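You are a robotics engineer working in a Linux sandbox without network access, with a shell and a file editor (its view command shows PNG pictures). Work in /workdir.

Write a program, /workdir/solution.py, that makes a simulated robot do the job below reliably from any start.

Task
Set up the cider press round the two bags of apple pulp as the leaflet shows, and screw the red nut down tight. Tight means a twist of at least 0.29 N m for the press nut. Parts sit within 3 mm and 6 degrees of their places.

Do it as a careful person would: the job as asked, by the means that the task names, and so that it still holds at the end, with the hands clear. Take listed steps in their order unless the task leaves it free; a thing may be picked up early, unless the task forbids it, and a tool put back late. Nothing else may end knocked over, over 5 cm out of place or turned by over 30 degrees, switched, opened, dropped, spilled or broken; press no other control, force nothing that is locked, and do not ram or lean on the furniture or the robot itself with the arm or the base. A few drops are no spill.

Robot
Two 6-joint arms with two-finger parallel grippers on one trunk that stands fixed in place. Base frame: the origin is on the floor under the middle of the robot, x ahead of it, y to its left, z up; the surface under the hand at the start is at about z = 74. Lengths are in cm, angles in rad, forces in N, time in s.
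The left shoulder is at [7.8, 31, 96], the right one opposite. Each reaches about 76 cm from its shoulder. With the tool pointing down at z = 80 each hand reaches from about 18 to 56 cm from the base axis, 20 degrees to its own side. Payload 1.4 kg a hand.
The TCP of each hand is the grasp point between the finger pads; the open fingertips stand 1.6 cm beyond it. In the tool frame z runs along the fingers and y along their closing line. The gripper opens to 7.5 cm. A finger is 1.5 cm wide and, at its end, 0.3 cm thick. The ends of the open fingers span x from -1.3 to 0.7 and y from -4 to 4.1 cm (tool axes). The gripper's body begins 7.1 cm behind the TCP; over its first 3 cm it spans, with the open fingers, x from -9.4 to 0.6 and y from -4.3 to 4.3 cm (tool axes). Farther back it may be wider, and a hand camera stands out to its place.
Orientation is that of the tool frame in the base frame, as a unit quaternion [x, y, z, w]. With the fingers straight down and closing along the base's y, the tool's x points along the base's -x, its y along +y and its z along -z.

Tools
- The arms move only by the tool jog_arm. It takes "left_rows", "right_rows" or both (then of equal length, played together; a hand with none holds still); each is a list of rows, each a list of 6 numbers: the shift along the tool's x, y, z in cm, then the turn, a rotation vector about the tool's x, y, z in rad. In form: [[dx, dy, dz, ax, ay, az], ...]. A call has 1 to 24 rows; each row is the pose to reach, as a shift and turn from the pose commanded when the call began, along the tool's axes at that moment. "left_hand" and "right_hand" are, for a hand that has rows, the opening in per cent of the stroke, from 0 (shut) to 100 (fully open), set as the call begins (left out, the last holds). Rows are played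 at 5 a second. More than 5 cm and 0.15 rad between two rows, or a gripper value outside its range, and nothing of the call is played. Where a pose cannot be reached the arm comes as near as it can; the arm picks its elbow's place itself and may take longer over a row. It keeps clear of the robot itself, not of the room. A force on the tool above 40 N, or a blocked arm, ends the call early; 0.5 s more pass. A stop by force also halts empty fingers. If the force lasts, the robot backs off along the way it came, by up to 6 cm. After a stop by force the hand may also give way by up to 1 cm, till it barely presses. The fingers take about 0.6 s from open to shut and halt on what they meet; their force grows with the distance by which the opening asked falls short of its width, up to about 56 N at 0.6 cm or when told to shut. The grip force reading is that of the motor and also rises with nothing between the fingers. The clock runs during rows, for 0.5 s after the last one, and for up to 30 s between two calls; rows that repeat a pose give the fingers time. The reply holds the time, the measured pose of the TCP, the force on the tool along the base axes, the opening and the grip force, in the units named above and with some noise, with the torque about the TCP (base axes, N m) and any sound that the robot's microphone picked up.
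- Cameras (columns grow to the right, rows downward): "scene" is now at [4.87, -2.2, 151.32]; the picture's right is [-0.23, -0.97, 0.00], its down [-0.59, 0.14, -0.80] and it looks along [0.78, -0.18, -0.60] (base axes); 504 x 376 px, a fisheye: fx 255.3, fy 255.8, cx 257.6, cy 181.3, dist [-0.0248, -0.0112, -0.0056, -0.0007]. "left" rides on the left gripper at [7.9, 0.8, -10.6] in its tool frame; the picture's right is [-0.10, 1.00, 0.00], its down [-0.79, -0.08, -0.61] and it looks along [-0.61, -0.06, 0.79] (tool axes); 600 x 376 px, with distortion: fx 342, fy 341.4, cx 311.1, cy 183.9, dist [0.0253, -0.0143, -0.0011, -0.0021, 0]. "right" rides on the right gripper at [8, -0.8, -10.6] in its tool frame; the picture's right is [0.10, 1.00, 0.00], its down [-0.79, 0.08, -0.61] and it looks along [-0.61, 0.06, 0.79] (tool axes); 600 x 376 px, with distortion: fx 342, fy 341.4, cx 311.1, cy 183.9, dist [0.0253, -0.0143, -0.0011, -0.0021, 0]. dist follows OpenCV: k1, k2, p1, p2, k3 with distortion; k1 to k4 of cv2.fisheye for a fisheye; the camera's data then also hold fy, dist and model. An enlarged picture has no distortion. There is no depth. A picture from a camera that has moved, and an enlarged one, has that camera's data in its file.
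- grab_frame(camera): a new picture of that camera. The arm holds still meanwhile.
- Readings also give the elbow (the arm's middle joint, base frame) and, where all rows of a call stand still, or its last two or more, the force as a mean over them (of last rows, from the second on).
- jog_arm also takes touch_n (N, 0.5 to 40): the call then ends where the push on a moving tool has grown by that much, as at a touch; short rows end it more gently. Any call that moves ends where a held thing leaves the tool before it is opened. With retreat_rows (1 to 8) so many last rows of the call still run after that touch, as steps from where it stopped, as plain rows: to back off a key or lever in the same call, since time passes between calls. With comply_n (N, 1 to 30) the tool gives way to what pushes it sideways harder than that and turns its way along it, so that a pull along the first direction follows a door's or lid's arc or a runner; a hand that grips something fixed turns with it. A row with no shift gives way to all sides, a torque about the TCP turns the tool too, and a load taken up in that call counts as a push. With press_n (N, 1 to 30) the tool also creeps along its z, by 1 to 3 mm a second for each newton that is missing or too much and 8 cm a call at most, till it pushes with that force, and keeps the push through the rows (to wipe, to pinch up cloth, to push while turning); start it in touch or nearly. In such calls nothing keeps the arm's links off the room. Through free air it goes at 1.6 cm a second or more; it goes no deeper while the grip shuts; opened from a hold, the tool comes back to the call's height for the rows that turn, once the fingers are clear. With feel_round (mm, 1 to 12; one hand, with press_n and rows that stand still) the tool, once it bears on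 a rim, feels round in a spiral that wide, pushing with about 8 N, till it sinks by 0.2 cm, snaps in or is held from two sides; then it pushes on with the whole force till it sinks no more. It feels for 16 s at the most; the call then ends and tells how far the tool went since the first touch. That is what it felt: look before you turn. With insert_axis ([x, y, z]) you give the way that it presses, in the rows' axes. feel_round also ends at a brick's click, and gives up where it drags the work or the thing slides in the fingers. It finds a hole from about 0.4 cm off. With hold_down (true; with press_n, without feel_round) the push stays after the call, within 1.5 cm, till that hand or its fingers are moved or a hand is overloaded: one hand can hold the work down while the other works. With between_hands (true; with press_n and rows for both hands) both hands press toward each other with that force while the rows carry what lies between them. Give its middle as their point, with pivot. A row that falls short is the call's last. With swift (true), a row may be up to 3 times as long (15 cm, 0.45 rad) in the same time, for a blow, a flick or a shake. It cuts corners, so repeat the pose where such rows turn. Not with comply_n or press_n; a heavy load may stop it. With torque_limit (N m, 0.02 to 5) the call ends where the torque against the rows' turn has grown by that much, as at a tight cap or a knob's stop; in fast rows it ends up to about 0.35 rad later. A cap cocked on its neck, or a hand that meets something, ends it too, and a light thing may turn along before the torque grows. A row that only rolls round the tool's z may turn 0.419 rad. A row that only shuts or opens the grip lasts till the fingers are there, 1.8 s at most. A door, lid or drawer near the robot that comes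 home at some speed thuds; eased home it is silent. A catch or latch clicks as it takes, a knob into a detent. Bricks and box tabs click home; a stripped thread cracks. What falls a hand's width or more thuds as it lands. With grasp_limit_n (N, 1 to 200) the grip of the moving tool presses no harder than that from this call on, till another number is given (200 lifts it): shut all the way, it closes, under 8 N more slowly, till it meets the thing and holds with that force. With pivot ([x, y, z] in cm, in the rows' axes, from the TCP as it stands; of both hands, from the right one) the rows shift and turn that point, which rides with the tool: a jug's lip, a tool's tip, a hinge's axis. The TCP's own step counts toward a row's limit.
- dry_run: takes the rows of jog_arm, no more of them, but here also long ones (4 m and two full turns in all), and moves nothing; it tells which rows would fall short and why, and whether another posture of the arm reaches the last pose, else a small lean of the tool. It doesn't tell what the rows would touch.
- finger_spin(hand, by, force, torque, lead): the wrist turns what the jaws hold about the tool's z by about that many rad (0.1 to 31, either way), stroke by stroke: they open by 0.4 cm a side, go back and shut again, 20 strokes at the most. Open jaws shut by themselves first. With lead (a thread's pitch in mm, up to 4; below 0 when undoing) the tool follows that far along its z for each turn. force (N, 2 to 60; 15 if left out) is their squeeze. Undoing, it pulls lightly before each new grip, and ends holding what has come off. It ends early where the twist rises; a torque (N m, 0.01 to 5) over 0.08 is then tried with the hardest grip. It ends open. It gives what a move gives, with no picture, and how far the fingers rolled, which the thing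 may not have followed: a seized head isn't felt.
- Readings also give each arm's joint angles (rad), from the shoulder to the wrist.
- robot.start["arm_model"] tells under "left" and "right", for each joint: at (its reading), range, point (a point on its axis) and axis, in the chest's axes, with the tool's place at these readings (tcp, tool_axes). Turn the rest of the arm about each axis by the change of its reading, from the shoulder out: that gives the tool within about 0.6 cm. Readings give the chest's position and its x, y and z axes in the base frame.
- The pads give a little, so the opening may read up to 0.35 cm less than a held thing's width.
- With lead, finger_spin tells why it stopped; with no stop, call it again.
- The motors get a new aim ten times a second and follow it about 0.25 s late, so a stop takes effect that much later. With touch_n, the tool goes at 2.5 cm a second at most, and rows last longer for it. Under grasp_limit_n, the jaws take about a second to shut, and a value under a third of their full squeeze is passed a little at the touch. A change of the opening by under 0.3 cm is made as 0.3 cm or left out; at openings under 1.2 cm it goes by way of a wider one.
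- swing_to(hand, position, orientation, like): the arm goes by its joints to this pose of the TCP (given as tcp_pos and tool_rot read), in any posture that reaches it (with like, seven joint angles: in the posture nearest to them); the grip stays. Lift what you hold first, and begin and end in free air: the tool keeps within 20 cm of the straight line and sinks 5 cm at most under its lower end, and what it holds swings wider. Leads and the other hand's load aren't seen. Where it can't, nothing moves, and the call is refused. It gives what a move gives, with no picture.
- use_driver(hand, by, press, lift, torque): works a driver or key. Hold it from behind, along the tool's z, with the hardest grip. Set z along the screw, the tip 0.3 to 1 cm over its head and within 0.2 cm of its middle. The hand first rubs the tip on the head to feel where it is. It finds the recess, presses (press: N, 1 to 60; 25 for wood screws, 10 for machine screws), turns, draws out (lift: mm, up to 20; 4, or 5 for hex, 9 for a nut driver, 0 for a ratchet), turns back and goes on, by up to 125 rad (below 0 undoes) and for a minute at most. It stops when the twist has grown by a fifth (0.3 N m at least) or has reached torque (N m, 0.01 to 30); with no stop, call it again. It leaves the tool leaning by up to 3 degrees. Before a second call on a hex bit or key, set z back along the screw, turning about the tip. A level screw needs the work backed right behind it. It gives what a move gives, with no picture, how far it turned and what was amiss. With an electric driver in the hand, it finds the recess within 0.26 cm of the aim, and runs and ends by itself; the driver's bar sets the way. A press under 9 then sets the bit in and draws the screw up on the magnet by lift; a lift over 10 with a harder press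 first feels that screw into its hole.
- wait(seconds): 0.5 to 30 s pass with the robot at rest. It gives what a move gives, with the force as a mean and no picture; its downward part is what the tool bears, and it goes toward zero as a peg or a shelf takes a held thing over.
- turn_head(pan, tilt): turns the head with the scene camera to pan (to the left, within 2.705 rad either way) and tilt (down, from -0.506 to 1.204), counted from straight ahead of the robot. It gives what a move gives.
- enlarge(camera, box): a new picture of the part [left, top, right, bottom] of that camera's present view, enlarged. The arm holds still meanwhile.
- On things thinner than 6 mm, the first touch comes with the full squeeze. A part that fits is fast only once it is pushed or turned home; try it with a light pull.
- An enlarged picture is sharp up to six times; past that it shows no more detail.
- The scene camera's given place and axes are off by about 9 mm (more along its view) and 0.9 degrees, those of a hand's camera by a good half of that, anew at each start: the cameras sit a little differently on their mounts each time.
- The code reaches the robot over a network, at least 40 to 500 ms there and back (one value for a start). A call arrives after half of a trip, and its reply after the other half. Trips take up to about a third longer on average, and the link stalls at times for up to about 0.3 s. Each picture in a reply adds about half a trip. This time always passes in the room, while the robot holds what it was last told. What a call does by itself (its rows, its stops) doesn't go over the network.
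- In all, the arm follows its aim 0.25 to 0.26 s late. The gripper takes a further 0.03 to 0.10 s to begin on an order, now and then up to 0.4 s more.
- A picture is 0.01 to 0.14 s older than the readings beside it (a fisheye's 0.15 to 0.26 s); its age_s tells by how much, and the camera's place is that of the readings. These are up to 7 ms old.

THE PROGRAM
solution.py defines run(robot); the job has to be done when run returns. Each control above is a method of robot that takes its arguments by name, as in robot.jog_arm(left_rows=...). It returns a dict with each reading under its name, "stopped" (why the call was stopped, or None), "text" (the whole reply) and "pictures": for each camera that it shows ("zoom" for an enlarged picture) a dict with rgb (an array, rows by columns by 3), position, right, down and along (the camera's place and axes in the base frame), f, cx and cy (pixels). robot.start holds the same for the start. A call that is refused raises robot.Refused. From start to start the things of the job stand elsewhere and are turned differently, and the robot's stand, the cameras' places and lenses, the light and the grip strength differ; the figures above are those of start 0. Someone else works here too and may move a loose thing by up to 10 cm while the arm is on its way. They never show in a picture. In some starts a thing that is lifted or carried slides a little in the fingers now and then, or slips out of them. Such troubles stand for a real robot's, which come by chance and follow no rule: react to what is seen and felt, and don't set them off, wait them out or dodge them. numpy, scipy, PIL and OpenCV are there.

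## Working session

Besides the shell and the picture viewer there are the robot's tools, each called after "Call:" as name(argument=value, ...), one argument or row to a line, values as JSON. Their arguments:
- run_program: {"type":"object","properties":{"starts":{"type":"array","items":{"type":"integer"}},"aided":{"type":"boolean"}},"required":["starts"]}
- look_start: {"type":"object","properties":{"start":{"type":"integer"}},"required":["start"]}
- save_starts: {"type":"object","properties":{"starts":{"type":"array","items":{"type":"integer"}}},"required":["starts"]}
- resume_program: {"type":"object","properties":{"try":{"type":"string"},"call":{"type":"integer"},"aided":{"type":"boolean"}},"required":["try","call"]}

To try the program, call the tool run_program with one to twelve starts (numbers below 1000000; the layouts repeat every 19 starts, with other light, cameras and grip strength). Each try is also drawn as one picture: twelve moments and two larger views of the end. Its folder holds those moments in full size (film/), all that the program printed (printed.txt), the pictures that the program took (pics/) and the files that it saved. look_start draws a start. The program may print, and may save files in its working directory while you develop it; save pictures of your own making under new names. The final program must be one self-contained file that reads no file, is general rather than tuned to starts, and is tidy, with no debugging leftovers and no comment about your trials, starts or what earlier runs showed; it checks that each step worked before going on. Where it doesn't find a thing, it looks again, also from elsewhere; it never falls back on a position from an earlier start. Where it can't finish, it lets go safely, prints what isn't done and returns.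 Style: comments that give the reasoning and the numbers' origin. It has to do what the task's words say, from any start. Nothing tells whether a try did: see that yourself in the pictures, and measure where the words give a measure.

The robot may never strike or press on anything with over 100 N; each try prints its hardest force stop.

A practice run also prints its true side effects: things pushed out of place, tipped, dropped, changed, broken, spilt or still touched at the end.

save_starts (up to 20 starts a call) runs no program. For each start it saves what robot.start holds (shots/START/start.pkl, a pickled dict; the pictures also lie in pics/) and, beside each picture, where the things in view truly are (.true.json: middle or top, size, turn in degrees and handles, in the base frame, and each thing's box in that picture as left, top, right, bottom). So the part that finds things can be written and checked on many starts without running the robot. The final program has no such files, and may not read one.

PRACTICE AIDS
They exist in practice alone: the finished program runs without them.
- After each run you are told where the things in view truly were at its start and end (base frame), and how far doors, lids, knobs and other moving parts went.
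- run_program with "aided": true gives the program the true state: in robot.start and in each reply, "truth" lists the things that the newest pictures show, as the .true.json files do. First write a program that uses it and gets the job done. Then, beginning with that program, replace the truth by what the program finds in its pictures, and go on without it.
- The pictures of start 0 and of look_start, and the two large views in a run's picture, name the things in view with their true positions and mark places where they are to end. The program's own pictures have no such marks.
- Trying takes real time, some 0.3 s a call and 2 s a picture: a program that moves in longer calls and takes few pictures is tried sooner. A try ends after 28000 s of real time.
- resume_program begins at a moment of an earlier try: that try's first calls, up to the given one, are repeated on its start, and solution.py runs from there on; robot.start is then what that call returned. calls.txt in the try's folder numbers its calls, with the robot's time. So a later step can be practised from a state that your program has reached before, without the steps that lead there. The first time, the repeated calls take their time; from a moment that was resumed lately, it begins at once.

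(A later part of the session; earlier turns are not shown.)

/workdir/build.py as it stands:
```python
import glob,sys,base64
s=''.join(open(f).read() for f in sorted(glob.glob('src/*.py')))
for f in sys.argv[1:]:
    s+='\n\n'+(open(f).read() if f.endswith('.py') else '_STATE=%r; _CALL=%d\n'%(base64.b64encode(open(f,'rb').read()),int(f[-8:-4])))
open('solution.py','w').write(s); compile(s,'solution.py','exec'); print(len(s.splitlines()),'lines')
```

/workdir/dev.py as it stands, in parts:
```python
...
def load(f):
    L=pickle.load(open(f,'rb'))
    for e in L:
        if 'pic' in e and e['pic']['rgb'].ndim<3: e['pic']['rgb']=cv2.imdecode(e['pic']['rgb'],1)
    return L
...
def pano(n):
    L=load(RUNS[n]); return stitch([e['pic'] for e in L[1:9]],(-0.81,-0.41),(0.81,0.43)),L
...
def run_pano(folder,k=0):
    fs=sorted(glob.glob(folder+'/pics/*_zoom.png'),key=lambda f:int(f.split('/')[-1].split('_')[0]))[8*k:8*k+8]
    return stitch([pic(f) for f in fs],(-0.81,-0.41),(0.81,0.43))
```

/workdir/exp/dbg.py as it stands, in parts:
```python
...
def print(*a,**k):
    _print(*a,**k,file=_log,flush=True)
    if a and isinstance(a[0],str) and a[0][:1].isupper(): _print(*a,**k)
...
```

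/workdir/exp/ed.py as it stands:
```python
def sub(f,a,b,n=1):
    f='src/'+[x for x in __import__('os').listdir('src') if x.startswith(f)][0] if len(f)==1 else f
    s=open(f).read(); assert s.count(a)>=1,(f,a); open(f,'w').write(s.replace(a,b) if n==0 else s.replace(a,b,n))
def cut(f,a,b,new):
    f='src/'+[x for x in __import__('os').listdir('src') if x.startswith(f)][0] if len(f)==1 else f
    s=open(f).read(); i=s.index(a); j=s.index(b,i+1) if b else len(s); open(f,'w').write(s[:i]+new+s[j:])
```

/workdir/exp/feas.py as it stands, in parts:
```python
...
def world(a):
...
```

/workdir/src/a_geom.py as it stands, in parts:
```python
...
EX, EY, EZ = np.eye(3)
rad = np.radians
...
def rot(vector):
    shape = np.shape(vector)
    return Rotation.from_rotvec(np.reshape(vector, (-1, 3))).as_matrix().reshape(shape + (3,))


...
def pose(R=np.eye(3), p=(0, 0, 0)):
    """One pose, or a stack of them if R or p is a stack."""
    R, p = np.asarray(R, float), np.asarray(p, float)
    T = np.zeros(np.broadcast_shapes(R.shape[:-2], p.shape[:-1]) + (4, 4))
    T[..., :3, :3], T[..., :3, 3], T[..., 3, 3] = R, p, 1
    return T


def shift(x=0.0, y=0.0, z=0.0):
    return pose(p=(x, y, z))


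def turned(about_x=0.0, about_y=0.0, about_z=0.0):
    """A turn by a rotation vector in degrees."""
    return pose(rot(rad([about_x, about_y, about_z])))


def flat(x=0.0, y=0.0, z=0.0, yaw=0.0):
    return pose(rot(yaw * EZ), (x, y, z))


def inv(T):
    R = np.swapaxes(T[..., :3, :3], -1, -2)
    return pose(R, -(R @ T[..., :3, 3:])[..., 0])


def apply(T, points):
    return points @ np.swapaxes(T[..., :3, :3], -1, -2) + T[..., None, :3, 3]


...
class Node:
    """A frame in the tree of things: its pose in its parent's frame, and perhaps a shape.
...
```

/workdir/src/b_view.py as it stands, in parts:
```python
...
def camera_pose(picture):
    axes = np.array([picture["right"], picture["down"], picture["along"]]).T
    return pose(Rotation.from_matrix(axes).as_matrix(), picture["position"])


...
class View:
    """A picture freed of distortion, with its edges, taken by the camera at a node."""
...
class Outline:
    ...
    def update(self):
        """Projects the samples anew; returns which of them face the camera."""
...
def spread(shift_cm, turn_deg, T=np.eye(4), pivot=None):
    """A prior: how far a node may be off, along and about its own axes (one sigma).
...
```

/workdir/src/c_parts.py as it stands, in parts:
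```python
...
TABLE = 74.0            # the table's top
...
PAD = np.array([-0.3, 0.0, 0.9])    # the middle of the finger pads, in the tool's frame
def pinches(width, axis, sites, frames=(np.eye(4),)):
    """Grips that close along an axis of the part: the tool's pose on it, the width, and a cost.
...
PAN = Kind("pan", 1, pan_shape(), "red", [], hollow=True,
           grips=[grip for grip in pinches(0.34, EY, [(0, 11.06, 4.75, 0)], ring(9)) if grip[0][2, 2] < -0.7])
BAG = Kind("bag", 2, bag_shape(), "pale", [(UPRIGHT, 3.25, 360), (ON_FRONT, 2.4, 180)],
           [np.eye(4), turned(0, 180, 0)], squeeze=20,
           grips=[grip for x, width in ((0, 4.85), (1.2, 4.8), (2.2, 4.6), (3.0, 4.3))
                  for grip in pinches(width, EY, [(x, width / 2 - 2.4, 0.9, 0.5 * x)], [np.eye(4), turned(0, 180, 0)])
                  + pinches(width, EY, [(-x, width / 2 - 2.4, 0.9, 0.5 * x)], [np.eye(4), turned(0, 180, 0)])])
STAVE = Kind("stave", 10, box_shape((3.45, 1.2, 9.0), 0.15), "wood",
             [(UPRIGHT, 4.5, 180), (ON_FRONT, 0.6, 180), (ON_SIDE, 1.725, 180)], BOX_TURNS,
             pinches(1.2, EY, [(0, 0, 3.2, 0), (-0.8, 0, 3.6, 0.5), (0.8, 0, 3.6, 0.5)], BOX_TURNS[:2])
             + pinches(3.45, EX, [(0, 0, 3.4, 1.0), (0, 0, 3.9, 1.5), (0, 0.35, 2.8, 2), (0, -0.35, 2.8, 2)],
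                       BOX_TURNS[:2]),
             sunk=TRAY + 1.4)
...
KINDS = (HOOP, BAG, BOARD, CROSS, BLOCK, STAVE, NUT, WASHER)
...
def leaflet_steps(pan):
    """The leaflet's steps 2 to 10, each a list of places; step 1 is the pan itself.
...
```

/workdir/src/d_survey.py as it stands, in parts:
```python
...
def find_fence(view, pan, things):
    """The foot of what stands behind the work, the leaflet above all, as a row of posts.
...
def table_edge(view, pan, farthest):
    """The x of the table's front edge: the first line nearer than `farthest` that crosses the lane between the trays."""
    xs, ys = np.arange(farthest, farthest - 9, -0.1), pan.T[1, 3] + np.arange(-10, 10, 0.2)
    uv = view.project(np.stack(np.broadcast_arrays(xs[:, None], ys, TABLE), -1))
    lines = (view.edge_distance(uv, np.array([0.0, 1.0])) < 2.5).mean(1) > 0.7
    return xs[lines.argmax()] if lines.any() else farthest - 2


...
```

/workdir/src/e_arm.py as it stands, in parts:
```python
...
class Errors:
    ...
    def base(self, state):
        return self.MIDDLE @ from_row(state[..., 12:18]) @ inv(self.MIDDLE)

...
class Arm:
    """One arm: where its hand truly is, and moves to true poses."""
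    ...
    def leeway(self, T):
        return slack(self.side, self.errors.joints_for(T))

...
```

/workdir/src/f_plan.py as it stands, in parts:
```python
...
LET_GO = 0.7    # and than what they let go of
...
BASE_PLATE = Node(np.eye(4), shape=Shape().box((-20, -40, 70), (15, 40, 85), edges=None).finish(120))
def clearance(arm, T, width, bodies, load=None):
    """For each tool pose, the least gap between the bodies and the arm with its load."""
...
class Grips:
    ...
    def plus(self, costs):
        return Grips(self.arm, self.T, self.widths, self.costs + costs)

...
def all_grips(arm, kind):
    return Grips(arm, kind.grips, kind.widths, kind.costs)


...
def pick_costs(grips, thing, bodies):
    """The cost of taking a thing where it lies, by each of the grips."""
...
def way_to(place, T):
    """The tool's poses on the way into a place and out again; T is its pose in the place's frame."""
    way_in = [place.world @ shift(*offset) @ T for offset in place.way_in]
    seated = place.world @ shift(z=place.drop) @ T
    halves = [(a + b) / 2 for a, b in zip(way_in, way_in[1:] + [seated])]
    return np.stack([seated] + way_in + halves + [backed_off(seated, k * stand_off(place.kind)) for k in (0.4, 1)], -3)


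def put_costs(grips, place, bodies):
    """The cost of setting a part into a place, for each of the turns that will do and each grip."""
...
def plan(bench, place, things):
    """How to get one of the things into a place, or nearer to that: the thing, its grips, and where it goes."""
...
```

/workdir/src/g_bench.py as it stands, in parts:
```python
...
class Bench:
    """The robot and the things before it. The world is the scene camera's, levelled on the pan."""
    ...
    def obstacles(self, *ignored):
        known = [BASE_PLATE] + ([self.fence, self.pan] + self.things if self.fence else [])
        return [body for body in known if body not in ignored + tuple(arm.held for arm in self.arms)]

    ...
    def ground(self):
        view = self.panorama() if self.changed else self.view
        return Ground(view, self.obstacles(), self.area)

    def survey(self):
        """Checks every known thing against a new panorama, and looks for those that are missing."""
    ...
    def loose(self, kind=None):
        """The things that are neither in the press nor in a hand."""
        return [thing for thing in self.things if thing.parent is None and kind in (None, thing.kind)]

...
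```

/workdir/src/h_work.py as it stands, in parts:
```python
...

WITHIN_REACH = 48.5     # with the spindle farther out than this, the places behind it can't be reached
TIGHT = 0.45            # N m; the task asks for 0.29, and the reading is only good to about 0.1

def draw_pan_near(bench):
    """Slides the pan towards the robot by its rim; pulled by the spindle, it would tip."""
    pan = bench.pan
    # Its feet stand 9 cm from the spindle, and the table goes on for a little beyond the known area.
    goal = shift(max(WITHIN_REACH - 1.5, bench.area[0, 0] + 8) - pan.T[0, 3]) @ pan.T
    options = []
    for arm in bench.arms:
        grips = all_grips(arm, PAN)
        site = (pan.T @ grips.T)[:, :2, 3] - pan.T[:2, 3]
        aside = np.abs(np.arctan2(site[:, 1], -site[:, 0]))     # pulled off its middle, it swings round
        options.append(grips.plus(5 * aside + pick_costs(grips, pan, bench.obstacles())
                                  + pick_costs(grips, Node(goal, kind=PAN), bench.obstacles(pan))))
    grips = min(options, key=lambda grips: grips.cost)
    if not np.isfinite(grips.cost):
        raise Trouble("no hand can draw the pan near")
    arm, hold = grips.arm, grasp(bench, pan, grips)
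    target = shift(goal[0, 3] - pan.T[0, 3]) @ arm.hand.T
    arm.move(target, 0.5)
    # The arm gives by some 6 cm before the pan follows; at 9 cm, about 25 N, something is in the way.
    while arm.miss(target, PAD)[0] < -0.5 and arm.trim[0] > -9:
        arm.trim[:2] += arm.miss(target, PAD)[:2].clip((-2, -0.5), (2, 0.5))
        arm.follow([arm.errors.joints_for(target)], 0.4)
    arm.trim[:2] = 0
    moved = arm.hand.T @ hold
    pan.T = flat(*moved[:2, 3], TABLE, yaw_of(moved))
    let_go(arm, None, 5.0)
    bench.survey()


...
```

```bash
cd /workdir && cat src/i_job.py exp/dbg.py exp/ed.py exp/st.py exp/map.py
```

```text
# --------------------------------------------------------------------------
# The job
# --------------------------------------------------------------------------

class Job:
    """Works through the leaflet. After any trouble it takes stock and goes on from what it then sees."""

    def __init__(self, robot):
        self.bench = Bench(robot)
        self.steps = leaflet_steps(self.bench.pan)
        self.calibrated, self.tight = False, False

    def do(self):
        self.persist(self.prepare)
        for step in self.steps:
            # The far places come first, as the hand has to reach over the near ones.
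            for place in sorted(step, key=lambda place: -place.world[0, 3]):
                self.persist(self.fill, place)
        self.persist(self.tighten)

    def persist(self, action, *arguments):
        for tries_left in range(7, -1, -1):
            try:
                if tries_left < 7:
                    self.recover()
                return action(*arguments)
            except (Trouble, self.bench.robot.Refused) as trouble:
                print(f"Trouble: {trouble}")
                if not tries_left:
                    raise

    def recover(self):
        bench = self.bench
        for arm in bench.arms:
            if arm.held and arm.width < arm.held.kind.widths.min() - 0.6:
                bench.things.remove(arm.held)   # it has slipped out; the survey looks for it
                arm.held = None
        bench.survey()

    def prepare(self):
        bench = self.bench
        if not self.calibrated:
            bench.survey()
            for arm in bench.arms:
                bench.calibrate(arm)
            self.calibrated = True
        if bench.pan.T[0, 3] > WITHIN_REACH and bench.pan.T[0, 3] > bench.area[0, 0] + 9.5:
            draw_pan_near(bench)

    def fill(self, place):
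        """Gets a part into a place, by way of a resting place if need be."""
        bench, corrections = self.bench, 0
        for _ in range(6):
            if place.thing:
                distance, angle = place.error(place.thing)
                print("  placed", place.kind.name, "%.2f cm %.1f deg" % (distance, np.degrees(angle)))
                if (distance < 0.25 + 0.1 * corrections and angle < rad(5)) or place.kind is NUT or True:
                    return
                corrections += 1
            things = [arm.held for arm in bench.arms if arm.held] or [place.thing] * bool(place.thing) \
                or bench.loose(place.kind)
            if not things:
                raise Trouble(f"a {place.kind.name} is missing")
            thing, grips, goal = plan(bench, place, things)
            print("plan", place.kind.name, grips.arm.name, "%.1f" % grips.cost, thing.world[:3, 3], "->", goal.world[:3, 3], goal is place)
            if thing.quality < SURE and bench.changed:
                bench.survey()      # with fewer things in the way, a doubtful one shows better
                continue
            if not grips.arm.held:
                pick(bench, thing, grips)
                place.thing = None
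            put(bench, grips.arm, goal)
        raise Trouble(f"the {place.kind.name} doesn't get into its place")

    def tighten(self):
        nut = self.steps[-1][0].thing
        for _ in range(40):
            angle, stopped = turn_nut(self.bench, nut)
            print("stroke %.2f" % angle, stopped, nut.T[:3, 3])
            if stopped and angle < 0.3:
                self.tight = True
                return
        raise Trouble("the nut doesn't get tight")

    def leave(self):
        for arm in self.bench.arms:
            self.bench.park(arm)


def run(robot):
    job = Job(robot)
    try:
        job.do()
    except (Trouble, robot.Refused) as trouble:
        print(f"Not finished: {trouble}")
    job.leave()
import pickle, time, io, base64, zlib, traceback
np.set_printoptions(precision=2,suppress=True,linewidth=190)
_count=[0]; _calls=[0]; _log=open('log.txt','w'); _print=print
def print(*a,**k):
    _print(*a,**k,file=_log,flush=True)
    if a and isinstance(a[0],str) and a[0][:1].isupper(): _print(*a,**k)
class _Robot:
    def __init__(s,r): s.r=r; s.start=r.start; s.Refused=r.Refused
    def __getattr__(s,n):
        f=getattr(s.r,n)
        def g(**k):
            _calls[0]+=1; r=f(**k)
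            if r.get('stopped') or 'out of reach' in r['text'] or 'heard' in r['text'].lower() or 'sound' in r['text'].lower(): print('  !! call',_calls[0],n,r.get('stopped'),'|',[l for l in r['text'].splitlines() if not l.startswith(('left_','right_','chest','clock','head')) and 'joints allow' not in l])
            return r
        return g
def _draw(view,outlines,s=1.5):
    im=cv2.resize(view.rgb,None,fx=s,fy=s,interpolation=cv2.INTER_CUBIC)
    for o in outlines:
        if not len(o.index): continue
        for uv,n,f in zip(o.uv,o.normals,o.found()):
            p=(uv+0.5)*s-0.5; t=np.array([n[1],-n[0]])*1.2
            cv2.line(im,tuple(np.int32((p-t)*16)),tuple(np.int32((p+t)*16)),(0,255,0) if f else (0,0,255),1,cv2.LINE_AA,4)
    return im
def _note(self,arm,view,focus,share,rest,means,cov):
    _count[0]+=1; bodies=[self.pan]+self.things+arm.parts
    cv2.imwrite('L%03d.jpg'%_count[0],_draw(view,[Outline(view,b,bodies) for b in bodies])[...,::-1],[1,85])
    k=[1,1,1,57.3,57.3,57.3]
    print('  L%d c%d t%.0f'%(_count[0],_calls[0],arm.reply['clock']),arm.name[0],'%.2f %.2f'%(share,rest),'hand',to_row(inv(means[arm.hand])@arm.hand.T)*k,*((focus.kind.name,to_row(inv(means[focus])@focus.T)*k,np.sqrt(np.diag(cov[focus]))[:3]) if focus else ()))
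Bench.note=_note
_survey=Bench.survey
def _s(self):
    t=time.process_time()
    try: _survey(self)
    finally:
        _count[0]+=1; b=[self.pan]+self.things
        if self.view: cv2.imwrite('L%03d.jpg'%_count[0],_draw(self.view,[Outline(self.view,x,b) for x in b],1)[...,::-1],[1,85])
        print('  L%d c%d survey %d things %.0fs'%(_count[0],_calls[0],len(self.things),time.process_time()-t),'pan',self.pan.T[:2,3],'%.1f'%np.degrees(yaw_of(self.pan.T)),'weak',[(x.kind.name,x.world[:3,3].round(),round(x.quality,2)) for x in self.things if x.quality<SURE])
Bench.survey=_s
def _wrap(name,show):
    f=globals()[name]
    def g(*a,**k):
        r=f(*a,**k); show(r,*a); return r
    globals()[name]=g
_wrap('lower',lambda r,arm,target,end,entry,w:print('   lower -> %.2f (end %.2f entry %.2f)'%(r,end,entry),arm.miss(target,foot_of(arm))*[1,1,1,57,57,57],arm.force))
_wrap('grasp',lambda r,bench,thing,g:print('   gripped %.2f of %.2f'%(g.arm.width,g.widths[0]),'lean %.0f'%(180-np.degrees(tilt_of(g.arm.hand.T))),to_row(r@g.T[0])*[1,1,1,57,57,57]))
_wrap('put',lambda r,bench,arm,place:print('   rests',min((to_row(inv(place.world)@place.thing.world@t)*[1,1,1,57,57,57] for t in place.turns),key=lambda v:np.abs(v[3:]).sum())))
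def _names():
    d={id(v):k for k,v in globals().items() if isinstance(v,(type,Kind,Shape,Node))}
    d.update({id(v.shape):k+'.shape' for k,v in globals().items() if isinstance(v,Kind)})
    d.update({id(v):'FINGER_SHAPES[%d]'%k for k,v in FINGER_SHAPES.items()}); return d
def _dump(job):
    names=_names()
    class P(pickle.Pickler):
        def persistent_id(s,o): return 'robot' if isinstance(o,_Robot) else 'None' if isinstance(o,View) else names.get(id(o))
    f=io.BytesIO(); R=[a.reply for a in job.bench.arms]
    for a in job.bench.arms: a.reply={k:v for k,v in a.reply.items() if k!='pictures'}
    P(f).dump(job); open('state%04d.bin'%_calls[0],'wb').write(zlib.compress(f.getvalue()))
def _load(data,robot):
    class U(pickle.Unpickler):
        def persistent_load(s,n): return robot if n=='robot' else eval(n,globals())
    job=U(io.BytesIO(zlib.decompress(data))).load(); job.bench.changed=True; return job
_persist=Job.persist
def _p(self,action,*a):
    if not(a and a[0].thing):
        _dump(self); print('== state',_calls[0],action.__name__,a and a[0].kind.name,'real %.0f cpu %.0f'%(time.time()-_t0,time.process_time()))
    return _persist(self,action,*a)
Job.persist=_p; _t0=time.time(); _run=run; _STATE=None; _Job=Job
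def run(robot):
    global Job
    robot=_Robot(robot)
    if _STATE:
        job=_load(base64.b64decode(_STATE),robot); _calls[0]=_CALL; _Job.__new__=lambda c,*a:job if a else object.__new__(c); _Job.__init__=lambda s,r:None
    try: _run(robot)
    except Exception: print('Crash',traceback.format_exc())
    print('End calls',_calls[0],'real %.0f cpu %.0f'%(time.time()-_t0,time.process_time()))
def sub(f,a,b,n=1):
    f='src/'+[x for x in __import__('os').listdir('src') if x.startswith(f)][0] if len(f)==1 else f
    s=open(f).read(); assert s.count(a)>=1,(f,a); open(f,'w').write(s.replace(a,b) if n==0 else s.replace(a,b,n))
def cut(f,a,b,new):
    f='src/'+[x for x in __import__('os').listdir('src') if x.startswith(f)][0] if len(f)==1 else f
    s=open(f).read(); i=s.index(a); j=s.index(b,i+1) if b else len(s); open(f,'w').write(s[:i]+new+s[j:])
# offline: load a state of a run, with the last panorama before it
import glob,types,sys,os
for f in sorted(glob.glob('src/*.py'))+['dev.py']: exec(open(f).read())
import io,zlib
class _Robot: pass
_Job=Job
_s=open('exp/dbg.py').read(); exec(_s[_s.index('def _load'):_s.index('_persist=')])
def state(path):
    job=_load(open(path,'rb').read(),None); b=job.bench; folder=os.path.dirname(path); call=int(path[-8:-4])
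    L=[l.split() for l in open(folder+'/calls.txt') if l[0].isdigit()]; k=sum(l[3]=='enlarge' for l in L if int(l[0])<=call+14)//8-1
    if k>=0: b.view=View(run_pano(folder,k),b.eye); b.panorama=lambda:b.view
    return job,b
def why(b,p):
    t=b.loose(p.kind); B=b.obstacles(); G=[all_grips(a,p.kind) for a in b.arms]
    return 'NO[put %s pick %s]'%(np.round([g.plus(put_costs(g,p,B).min(0)).cost for g in G],1),[(x.T[:2,3].round(),np.round([g.plus(pick_costs(g,x,B)).cost for g in G],1),len(b.ground().spots(x))) for x in t])
exec(open('exp/st.py').read())
rb=types.SimpleNamespace(start=pickle.load(open('shots/0/start.pkl','rb'))); arms=[Arm(rb,n) for n in ('left','right')]
which=[int(a) for a in sys.argv[1:]]
for x in (32,37,42,45,47,49):
    for y in (-16,-11,-5,0,5):
        pan=Node(flat(x,y,TABLE,rad(-90)),kind=PAN); B=[BASE_PLATE,pan]; out=[]
        for k,step in enumerate(leaflet_steps(pan)):
            for p in sorted(step,key=lambda p:-p.world[0,3]):
                if k in which: out.append('/'.join('%3.1f'%c if c<99 else ' - ' for c in (g.plus(put_costs(g,p,B).min(0)).cost for g in (all_grips(a,p.kind) for a in arms))))
                B.append(Node(p.T,pan,kind=p.kind))
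            out.append('|'*(k in which))
        print(x,'%3d'%y,' '.join(o for o in out if o),flush=True)
```

```bash
cd /workdir && cat exp/feas.py dev.py; ls data shots | head -60; ls runs | head -60
```

```text
import glob,types
for f in sorted(glob.glob('src/*.py'))+['dev.py']: exec(open(f).read())
import os
def world(a):
    if a.isdigit(): n=int(a); P=pano(n)[0]
    else: n=int(a.split('start')[-1]); P=run_pano(a)
    rb=types.SimpleNamespace(start=pickle.load(open(f'shots/{n%19}/start.pkl','rb'))); b=Bench(rb)
    v=View(P,Node(camera_pose(P))); b.eye=v.camera; b.view=v; b.panorama=lambda:v; f=f'data/w{n}.pkl'
    if os.path.exists(f):
        eye,pan,th=pickle.load(open(f,'rb')); b.eye.T=eye; b.pan=Node(pan,kind=PAN); b.things=[Node(T,kind=KINDS[k]) for k,T in th]
    b.survey(); pickle.dump((b.eye.T,b.pan.T,[(KINDS.index(t.kind),t.T) for t in b.things]),open(f,'wb'))
    return n,b
if __name__=='__main__':
  for a in sys.argv[1:]:
    n,b=world(a); t0=time.time(); out=[]; pan=b.pan; x0=pan.T[0,3]
    if x0>48.5: pan.T=shift(47-x0)@pan.T
    for step in leaflet_steps(pan):
        for p in sorted(step,key=lambda p:-p.world[0,3]):
            name=p.kind.name[:2]*(p.kind is not STAVE)
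            for k in range(3):
                try: t,g,to=plan(b,p,b.loose(p.kind))
                except (Trouble,ValueError): 
                    t=b.loose(p.kind); B=b.obstacles(); G=[all_grips(a,p.kind) for a in b.arms]
                    out.append(name+':NO[put %s pick %s spots %d]'%(np.round([g.plus(put_costs(g,p,B).min(0)).cost for g in G],1),[(x.T[:2,3].round(),np.round([g.plus(pick_costs(g,x,B)).cost for g in G],1)) for x in t],len(b.ground.spots(p.kind))))
                    if t: t[0].parent,t[0].T=pan,p.T
                    break
                turn=put_costs(g,to,b.obstacles(t))[:,0].argmin(); t.parent,t.T=to.base,to.T@to.turns[turn]
                out.append('%s%s%.0f'%(name,g.arm.name[0].upper(),g.cost)+('' if to is p else '>(%.0f,%.0f)'%tuple(to.T[:2,3])))
                if to is p: break
    print(n%19,round(x0),round(pan.T[1,3]),'%.0fs'%(time.time()-t0),' '.join(out).replace('array',''),flush=True)
import pickle, time, glob, sys, json
from PIL import Image
PIXEL_MIDDLE=0.0
def load(f):
    L=pickle.load(open(f,'rb'))
    for e in L:
        if 'pic' in e and e['pic']['rgb'].ndim<3: e['pic']['rgb']=cv2.imdecode(e['pic']['rgb'],1)
    return L
def draw(view,outlines,s=2,crop=None):
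    im=cv2.resize(view.rgb,None,fx=s,fy=s,interpolation=cv2.INTER_CUBIC)
    for o in outlines:
        if o.view is not view or not len(o.index): continue
        for uv,n,f in zip(o.uv,o.normals,o.found()):
            p=(uv+0.5)*s-0.5; t=np.array([n[1],-n[0]])*1.2
            cv2.line(im,tuple(np.int32((p-t)*16)),tuple(np.int32((p+t)*16)),(0,255,0) if f else (0,0,255),1,cv2.LINE_AA,4)
    return im
def tile(ims,cols,out='pics/m.png'):
    w=max(i.shape[1] for i in ims);h=max(i.shape[0] for i in ims); rows=(len(ims)+cols-1)//cols
    W=np.zeros((h*rows,w*cols,3),np.uint8)
    for k,i in enumerate(ims): W[(k//cols)*h:(k//cols)*h+i.shape[0],(k%cols)*w:(k%cols)*w+i.shape[1]]=i
    Image.fromarray(W).save(out)
def truth(n):
    seen={}
    for c in ('scene','left','right'):
        for t in json.load(open(f'shots/{n%19}/pics/000_{c}.true.json'))['things']: seen[(t['name'],tuple(t['centre']))]=t
    return list(seen.values())
np.set_printoptions(precision=3,suppress=True,linewidth=170)
RUNS={n:f'runs/009_start{n}/log.pkl' for n in (19,22,23,26,27,28,29,31,33,34,36)}; RUNS.update({n:f'runs/014_start{n}/log.pkl' for n in (32,35,37)})
def pano(n):
    L=load(RUNS[n]); return stitch([e['pic'] for e in L[1:9]],(-0.81,-0.41),(0.81,0.43)),L
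def true_nodes(n):
    K={'press pan':(PAN,shift(0,-0.2,-9.8)),'oak stave':(STAVE,shift()),'pulp bag':(BAG,shift()),'half board':(BOARD,shift(z=-0.95)),'press block':(BLOCK,shift()),'basket hoop':(HOOP,shift())}
    return [Node(flat(*t['centre'],rad(t['yaw']))@K[t['name']][1],None,K[t['name']][0].shape,K[t['name']][0]) for t in truth(n) if t['tilt']<1]
def meas(r,h): return pose(Rotation.from_quat(r[h+'_tool_rot']).as_matrix(),r[h+'_tcp_pos'])
def pic(path):
    p=json.load(open(path[:-4]+'.json')); p['rgb']=np.array(Image.open(path).convert('RGB')); return p
def run_pano(folder,k=0):
    fs=sorted(glob.glob(folder+'/pics/*_zoom.png'),key=lambda f:int(f.split('/')[-1].split('_')[0]))[8*k:8*k+8]
    return stitch([pic(f) for f in fs],(-0.81,-0.41),(0.81,0.43))
data:
all.pkl
finger.pkl
rel.pkl
w19.pkl
w22.pkl
w23.pkl
w26.pkl
w27.pkl
w28.pkl
w29.pkl
w31.pkl
w32.pkl
w33.pkl
w34.pkl
w35.pkl
w36.pkl
w37.pkl

shots:
0
1
10
11
12
13
14
15
16
17
18
2
3
4
5
6
7
8
9
002_start3
003_start3
004_start18
005_start18
006_start4
006_start9
007_start4
007_start9
008_start1
008_start11
008_start13
008_start16
008_start18
008_start2
008_start5
008_start6
009_start19
009_start22
009_start23
009_start26
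009_start27
009_start28
009_start29
009_start31
009_start33
009_start34
009_start36
010_start22
011_start22
012_start22
013_start22
014_start22
014_start32
014_start35
014_start37
015_start17
016_start17
017_start22
018_start12
018_start22
019_start12
019_start22
020_start1
020_start12
020_start6
021_start12
022_start6
023_start3
023_start5
```

```bash
cd /workdir && export OMP_NUM_THREADS=1 OPENBLAS_NUM_THREADS=1; time python3 exp/map.py 0
```

```text
32 -16 2.9/1.6  - /2.4 |
32 -11 2.9/1.6  - /2.4 |
32  -5 2.9/2.4 2.8/2.4 |
32   0 2.6/2.6 2.4/2.4 |
32   5 2.4/2.9 2.4/2.8 |
37 -16 2.9/1.6  - /2.4 |
37 -11 2.9/1.8  - /2.4 |
37  -5 2.9/2.6  - /2.4 |
37   0 2.9/2.9 2.4/2.4 |
37   5 2.6/2.9 2.4/ -  |
42 -16 2.9/1.6  - /2.4 |
42 -11 2.9/1.7  - /2.4 |
42  -5 2.9/2.5  - /2.4 |
42   0 2.9/2.9 3.4/3.4 |
42   5 2.5/2.9 2.4/ -  |
45 -16 2.9/1.6  - /2.4 |
45 -11 2.9/1.6  - /2.4 |
45  -5 2.9/2.3  - /2.9 |
45   0 2.9/2.9  - / -  |
45   5 2.3/2.9 2.9/ -  |
47 -16 2.9/1.6  - /2.4 |
47 -11 2.9/1.6  - /2.4 |
47  -5 2.9/2.3  - /3.5 |
47   0 2.9/2.9  - / -  |
47   5 2.3/2.9 3.5/ -  |
49 -16 3.9/1.6  - /2.4 |
49 -11 2.9/1.6  - /2.8 |
49  -5 2.9/2.2  - /3.7 |
49   0 2.8/2.8 5.0/5.0 |
49   5 2.2/2.9 3.7/ -  |
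real	0m23.526s
user	0m22.694s
sys	0m0.361s
```

```bash
cd /workdir && export OMP_NUM_THREADS=1 OPENBLAS_NUM_THREADS=1; cat > exp/bagq.py <<'E'
exec(open('exp/st.py').read())
rb=types.SimpleNamespace(start=pickle.load(open('shots/0/start.pkl','rb'))); arms=[Arm(rb,n) for n in ('left','right')]
arm=arms[1]
for (x,y) in ((45,0),(47,0),(42,0)):
  for yaw in (-90,-100,-80):
    pan=Node(flat(x,y,TABLE,rad(yaw)),kind=PAN); step=sorted(leaflet_steps(pan)[0],key=lambda p:-p.world[0,3])
    for order in (0,1):
      B=[BASE_PLATE,pan]+[Node(step[0].T,pan,kind=BAG)]*(order==0); p=step[1]; res=[]
      for sx,w in ((2.2,4.6),(3.0,4.3),(3.6,3.95)):
        for s in (1,-1):
          for h in (0.9,1.6):
            for ys in (1,-1):
              for a in range(-66,67,6):
                z=rot(rad(a)*EY)@-EZ; G=pose(np.c_[np.cross(ys*EY,z),ys*EY,z],(s*sx,w/2-2.4,h))@shift(*-PAD)
                W=way_to(p,G); room=arm.leeway(W).min()
                if room>0.03:
                    c=clearance(arm,W,w+LET_GO,B).min()
                    if c>-0.3: res.append((round(min(c,0.5)+3*min(room,0.2),2),s*sx,h,ys,a,round(room,2),round(c,2)))
      print(x,y,yaw,order,sorted(res)[::-1][:4])
E
python3 exp/bagq.py | sed 's/np.float64//g'; python3 - <<'E'
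import json,glob
for n in range(19):
    for t in json.load(open(f'/workdir/shots/{n}/pics/000_scene.true.json'))['things']:
        if t['name']=='press pan': print(n,t['centre'],t['yaw'])
E
```

```text
45 0 -90 0 [((0.97), -3.6, 1.6, 1, -48, (0.77), (0.37)), ((0.94), -3.6, 1.6, 1, -54, (0.66), (0.34)), ((0.9), -3.6, 1.6, 1, -60, (0.55), (0.3)), ((0.86), -3.6, 1.6, 1, -66, (0.45), (0.26))]
45 0 -90 1 [(1.1, -2.2, 1.6, 1, -60, (0.57), (0.86)), (1.1, -2.2, 0.9, 1, -60, (0.57), (0.86)), (1.1, -3.0, 1.6, 1, -54, (0.67), (1.15)), (1.1, -3.0, 1.6, 1, -60, (0.56), (1.64))]
45 0 -100 0 [((0.97), -3.6, 1.6, 1, -48, (0.87), (0.37)), ((0.94), -3.6, 1.6, 1, -54, (0.77), (0.34)), ((0.9), -3.6, 1.6, 1, -60, (0.68), (0.3)), ((0.86), -3.6, 1.6, 1, -66, (0.58), (0.26))]
45 0 -100 1 [(1.1, -2.2, 1.6, 1, -60, (0.7), (0.86)), (1.1, -2.2, 0.9, 1, -60, (0.7), (0.86)), (1.1, -3.0, 1.6, 1, -54, (0.78), (1.15)), (1.1, -3.0, 1.6, 1, -60, (0.69), (1.64))]
45 0 -80 0 [(1.1, -3.6, 1.6, -1, -18, (0.23), (0.57)), ((1.09), -3.6, 1.6, -1, -12, (0.2), (0.66)), ((1.05), -3.6, 1.6, -1, -24, (0.26), (0.45)), ((1.04), -3.0, 1.6, -1, -12, (0.18), (0.65))]
45 0 -80 1 [(1.1, -2.2, 1.6, 1, -60, (0.5), (0.86)), (1.1, -2.2, 1.6, -1, -24, (0.22), (0.5)), (1.1, -2.2, 0.9, 1, -60, (0.5), (0.86)), (1.1, -2.2, 0.9, -1, -24, (0.22), (0.5))]
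47 0 -90 0 [((0.97), -3.6, 1.6, 1, -48, (0.76), (0.37)), ((0.94), -3.6, 1.6, 1, -54, (0.66), (0.34)), ((0.9), -3.6, 1.6, 1, -60, (0.55), (0.3)), ((0.86), -3.6, 1.6, 1, -66, (0.44), (0.26))]
47 0 -90 1 [(1.1, -2.2, 1.6, 1, -60, (0.56), (0.86)), (1.1, -2.2, 0.9, 1, -60, (0.56), (0.86)), (1.1, -3.0, 1.6, 1, -54, (0.66), (1.15)), (1.1, -3.0, 1.6, 1, -60, (0.56), (1.64))]
47 0 -100 0 [((0.97), -3.6, 1.6, 1, -48, (0.86), (0.37)), ((0.94), -3.6, 1.6, 1, -54, (0.76), (0.34)), ((0.9), -3.6, 1.6, 1, -60, (0.67), (0.3)), ((0.86), -3.6, 1.6, 1, -66, (0.57), (0.26))]
47 0 -100 1 [(1.1, -2.2, 1.6, 1, -60, (0.69), (0.86)), (1.1, -2.2, 0.9, 1, -60, (0.69), (0.86)), (1.1, -3.0, 1.6, 1, -54, (0.77), (1.15)), (1.1, -3.0, 1.6, 1, -60, (0.68), (1.64))]
47 0 -80 0 [(1.1, -3.0, 1.6, -1, -12, (0.2), (0.65)), (1.1, -3.6, 1.6, -1, -12, (0.22), (0.66)), (1.1, -3.6, 1.6, -1, -18, (0.25), (0.57)), ((1.05), -2.2, 1.6, -1, -12, (0.18), (0.56))]
47 0 -80 1 [(1.1, -2.2, 1.6, 1, -60, (0.5), (0.86)), (1.1, -2.2, 1.6, -1, -18, (0.21), (0.53)), (1.1, -2.2, 1.6, -1, -24, (0.24), (0.5)), (1.1, -2.2, 0.9, 1, -60, (0.5), (0.86))]
42 0 -90 0 [((0.97), -3.6, 1.6, 1, -48, (0.78), (0.37)), ((0.94), -3.6, 1.6, 1, -54, (0.67), (0.34)), ((0.9), -3.6, 1.6, 1, -60, (0.57), (0.3)), ((0.89), 3.0, 0.9, 1, 0, (0.13), (0.5))]
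42 0 -90 1 [(1.1, -2.2, 1.6, 1, -60, (0.59), (0.86)), (1.1, -2.2, 0.9, 1, -60, (0.59), (0.86)), (1.1, -3.0, 1.6, 1, -54, (0.68), (1.15)), (1.1, -3.0, 1.6, 1, -60, (0.57), (1.64))]
42 0 -100 0 [((0.97), -3.6, 1.6, 1, -48, (0.89), (0.37)), ((0.94), -3.6, 1.6, 1, -54, (0.79), (0.34)), ((0.9), -3.6, 1.6, 1, -60, (0.7), (0.3)), ((0.86), -3.6, 1.6, 1, -66, (0.6), (0.26))]
42 0 -100 1 [(1.1, -2.2, 1.6, 1, -60, (0.73), (0.86)), (1.1, -2.2, 0.9, 1, -60, (0.73), (0.86)), (1.1, -3.0, 1.6, 1, -54, (0.8), (1.15)), (1.1, -3.0, 1.6, 1, -60, (0.71), (1.64))]
42 0 -80 0 [(1.1, 3.0, 0.9, 1, 0, (0.21), (0.5)), ((1.09), -3.6, 1.6, -1, -18, (0.2), (0.57)), ((1.05), -3.6, 1.6, -1, -24, (0.23), (0.45)), ((1.04), 3.6, 0.9, 1, 0, (0.18), (0.56))]
42 0 -80 1 [(1.1, 3.0, 0.9, 1, 0, (0.21), (0.5)), (1.1, -2.2, 1.6, 1, -60, (0.51), (0.86)), (1.1, -2.2, 0.9, 1, -60, (0.51), (0.86)), (1.1, -3.0, 1.6, 1, -54, (0.61), (1.15))]
0 [51.5, -9.8, 83.8] -87.0
1 [47.8, -0.2, 83.8] -89.0
2 [38.1, -14.0, 83.8] -94.0
3 [56.7, 0.0, 83.8] -94.0
4 [37.0, -4.5, 83.8] -90.0
5 [57.0, -8.4, 83.8] 88.0
6 [42.9, 4.4, 83.8] -92.0
7 [46.0, -14.5, 83.8] -88.0
8 [39.7, -0.9, 83.8] -90.0
9 [46.6, -3.3, 83.8] -86.0
10 [53.2, -6.0, 83.8] -90.0
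11 [46.4, -10.6, 83.8] -87.0
12 [36.4, -11.0, 83.8] -90.0
13 [51.7, -15.6, 83.8] -94.0
14 [39.0, 1.0, 83.8] -90.0
15 [42.1, -7.8, 83.8] 86.0
16 [40.6, 4.7, 83.8] -87.0
17 [40.3, -2.2, 83.8] -94.0
18 [32.2, -8.6, 83.8] -88.0
```

```bash
cd /workdir && export OMP_NUM_THREADS=1 OPENBLAS_NUM_THREADS=1; python3 - <<'E'
exec(open('exp/ed.py').read())
cut('c','''           grips=[grip for x, width in ((0, 4.85)''','STAVE = Kind','''           grips=[grip for x, width in ((0, 4.85), (1.2, 4.8), (2.2, 4.6), (3.0, 4.3), (3.6, 3.95))
                  for grip in pinches(width, EY, [(side * x, width / 2 - 2.4, z, 0.5 * x + 0.4 * z)
                                                  for side in {1, -1 if x else 1} for z in (0.9, 1.6)],
                                      [np.eye(4), turned(0, 180, 0)])])
''')
sub('h','''WITHIN_REACH = 48.5     # with''','''WITHIN_REACH = 47.5     # with''')
sub('h','''def draw_pan_near(bench):
    """Slides the pan towards the robot by its rim; pulled by the spindle, it would tip."""
    pan = bench.pan
    # Its feet stand 9 cm from the spindle, and the table goes on for a little beyond the known area.
    goal = shift(max(WITHIN_REACH - 1.5, bench.area[0, 0] + 8) - pan.T[0, 3]) @ pan.T
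''','''def way_to_draw(bench):
    """How far the pan should be drawn towards the robot, without its rim passing the table's edge."""
    beyond = max((inv(arm.errors.base(arm.errors.state)) @ bench.pan.T)[0, 3] for arm in bench.arms) - WITHIN_REACH
    return min(beyond + 2.5, bench.pan.T[0, 3] - 10.5 - bench.area[0, 0]) if beyond > 0 else 0.0


def draw_pan_near(bench):
    """Slides the pan towards the robot by its rim; pulled by the spindle, it would tip."""
    pan = bench.pan
    goal = shift(-way_to_draw(bench)) @ pan.T
''')
sub('i','''        if bench.pan.T[0, 3] > WITHIN_REACH and bench.pan.T[0, 3] > bench.area[0, 0] + 9.5:
''','''        if way_to_draw(bench) > 1.5:
''')
E
cat > exp/feas.py <<'E'
import glob,types
for f in sorted(glob.glob('src/*.py'))+['dev.py']: exec(open(f).read())
import os
SRC={0:19,3:22,4:23,7:26,8:27,9:28,10:29,12:31,13:32,14:33,15:34,16:35,17:36,18:37,1:'runs/020_start1',6:'runs/020_start6'}
SRC.update(json.load(open('data/src.json')) if os.path.exists('data/src.json') else {})
def world(a,fresh=False):
    a=SRC.get(int(a),SRC.get(a))
    if isinstance(a,int): n=a; P=pano(n)[0]
    else: n=int(a.split('start')[-1]); P=run_pano(a)
    rb=types.SimpleNamespace(start=pickle.load(open(f'shots/{n%19}/start.pkl','rb'))); b=Bench(rb)
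    v=View(P,Node(camera_pose(P))); b.eye=v.camera; b.view=v; b.panorama=lambda:v; f=f'data/v{n}.pkl'
    if os.path.exists(f) and not fresh:
        eye,pan,th=pickle.load(open(f,'rb')); b.eye.T=eye; b.pan.T=pan; b.pan.doubt=spread(.04,.1); b.things=[Node(T,kind=KINDS[k]) for k,T in th]
        b.fence=find_fence(v,b.pan,b.things)
        pts=np.vstack([apply(t.world,t.kind.points)[:,:2] for t in [b.pan]+b.things]); b.area=np.array([pts.min(0)-2,pts.max(0)+2]); b.area[0,0]=table_edge(v,b.pan,pts[:,0].min())+1
    else:
        b.survey(); pickle.dump((b.eye.T,b.pan.T,[(KINDS.index(t.kind),t.T) for t in b.things]),open(f,'wb'))
    return n,b
if __name__=='__main__':
  for a in sys.argv[1:]:
    n,b=world(a); t0=time.time(); out=[]; pan=b.pan; x0=pan.T[0,3]
    if way_to_draw(b)>1.5: G=b.ground(); pan.T=shift(-way_to_draw(b))@pan.T
    for step in leaflet_steps(pan):
        for p in sorted(step,key=lambda p:-p.world[0,3]):
            name=p.kind.name[:2]*(p.kind is not STAVE)
            for k in range(3):
                try: t,g,to=plan(b,p,b.loose(p.kind))
                except (Trouble,ValueError): 
                    t=b.loose(p.kind); B=b.obstacles(); G=[all_grips(a,p.kind) for a in b.arms]
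                    out.append(name+':NO[put %s pick %s]'%(np.round([g.plus(put_costs(g,p,B).min(0)).cost for g in G],1),[(x.T[:2,3].round(),np.round([g.plus(pick_costs(g,x,B)).cost for g in G],1)) for x in t]))
                    if t: t[0].parent,t[0].T=pan,p.T
                    break
                turn=put_costs(g,to,b.obstacles(t))[:,0].argmin(); t.parent,t.T=to.base,to.T@to.turns[turn]
                out.append('%s%s%.0f'%(name,g.arm.name[0].upper(),g.cost)+('' if to is p else '>(%.0f,%.0f)'%tuple(to.T[:2,3])))
                if to is p: break
    print(n%19,'pan',round(x0),round(pan.T[0,3]),round(pan.T[1,3]),'edge',round(b.area[0,0]-1),len(b.things),'%.0fs'%(time.time()-t0),' '.join(out).replace('array',''),flush=True)
E
(python3 exp/feas.py 12 17 6 3 13 10 0 7 > /tmp/f1.txt 2>&1 &) ; python3 exp/map.py 0; python3 exp/feas.py 1 18 16 > /tmp/f2.txt 2>&1; cat /tmp/f1.txt /tmp/f2.txt
```

```text
32 -16 3.2/1.9 4.9/2.4 |
32 -11 3.2/2.0 4.9/2.4 |
32  -5 3.2/2.4 3.2/2.4 |
32   0 2.9/2.9 2.4/2.4 |
32   5 2.4/3.2 2.4/3.2 |
37 -16 3.2/1.9 4.9/2.4 |
37 -11 3.2/2.1 4.9/2.4 |
37  -5 3.2/2.8 4.9/2.4 |
37   0 3.2/3.2 2.8/2.8 |
37   5 2.8/3.2 2.4/4.9 |
42 -16 3.2/1.9 4.9/2.4 |
42 -11 3.2/2.1 4.9/2.4 |
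42  -5 3.2/2.8 4.9/2.7 |
42   0 3.2/3.2 3.8/3.8 |
42   5 2.8/3.2 2.7/4.9 |
45 -16 3.2/1.9 4.9/2.4 |
45 -11 3.2/2.0 4.9/2.4 |
45  -5 3.2/2.7 4.9/3.3 |
45   0 3.2/3.2 4.9/4.9 |
45   5 2.7/3.2 3.3/4.9 |
47 -16 3.2/1.9 4.9/2.4 |
47 -11 3.2/1.9 4.9/2.7 |
47  -5 3.2/2.6 4.9/3.8 |
47   0 3.2/3.2 4.9/4.9 |
47   5 2.6/3.2 3.8/4.9 |
49 -16 4.2/1.9 4.9/2.4 |
49 -11 3.2/1.9 4.9/2.9 |
49  -5 3.2/2.6 4.9/3.7 |
49   0 3.2/3.2 4.9/4.9 |
49   5 2.6/3.2 3.7/4.9 |
12 pan 37 37 -13 edge 20 20 47s baL1>(25,1) baR4 baL2>(27,0) baR4 R1 L1 L1 L1 R2 R2 R3 R3 L1 L1 hoR2 haR2 haR1>(30,1) haL3 blR4 blR5 drR1 waR2 nuR0
17 pan 41 41 -2 edge 23 20 36s baL5 baL2>(29,-12) baR5 R2 L1 L1 L1 L0 R2 L2 L1 L2 L4 hoR3 haR5 haR1>(30,-14) haL3 blR5 blR6 drR1 waR3 nuR1
6 pan 43 43 4 edge 21 20 60s baL1>(28,16) baL3 baL1>(30,13) baL3 L1 L1 L1 L1 L0 L0>(28,17) R1 L2 L2 L1 L7 hoR3 haR3>(29,17) haL5 haR2>(29,-7) haL3 blL5 blL5 drR2 waR4 nuR1
3 pan 56 45 0 edge 31 20 34s baL1>(49,36) baL5 baL6>(36,12) baR8 L2 L1 L1 L1 L1 L1>(34,16) R1 L3 L1 L7 L6 hoR3 ha:NO[put [3.8 3.8] pick [(([ 46., -22.]), ([inf, 1.2])), (([ 46., -36.]), ([inf, 1.2]))]] haR3>(36,12) haL3 blR5 blR6 drR2 waR4 nuR1
1 pan 49 45 0 edge 28 20 67s baL1>(33,12) baL5 baL1>(33,12) baR6 L3 L1 L1 L1 L0 L0>(32,13) R1 L1>(31,13) R1 L2>(31,13) R1 L2>(31,-11) R0 L6 hoR3 ha:NO[put [3.8 3.8] pick [(([ 43., -35.]), ([inf, 1.2])), (([ 43., -22.]), ([inf, 1.2]))]] haR2>(33,-10) haR3 blR5 blR6 drR2 waR4 nuR1
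18 pan 40 40 -13 edge 17 20 59s baL1>(27,1) baR3 baL2>(29,1) baR3 R1 L1 L1 L1 L1 R2 R3 R3 L2>(26,3) R0 L7 hoR2 haR2 haR2>(25,0) haL3 blR2>(28,3) blR4 bl:NO[put [3.9 4. ] pick [(([ 20., -32.]), ([inf, inf]))]] drR2 waR2 nuR1
16 pan 42 42 5 edge 21 20 50s baL1>(29,14) baR6 baL1>(27,-4) baL3 L2 L1 L1 L1 L0 R2 L2 L1 L1 L2 hoR3 haL2>(29,18) haL4 haR2>(29,-6) haL3 blL6 blR6 drR2 waR4 nuR1
```

```bash
cd /workdir && python3 build.py exp/dbg.py
```

```text
2263 lines
```

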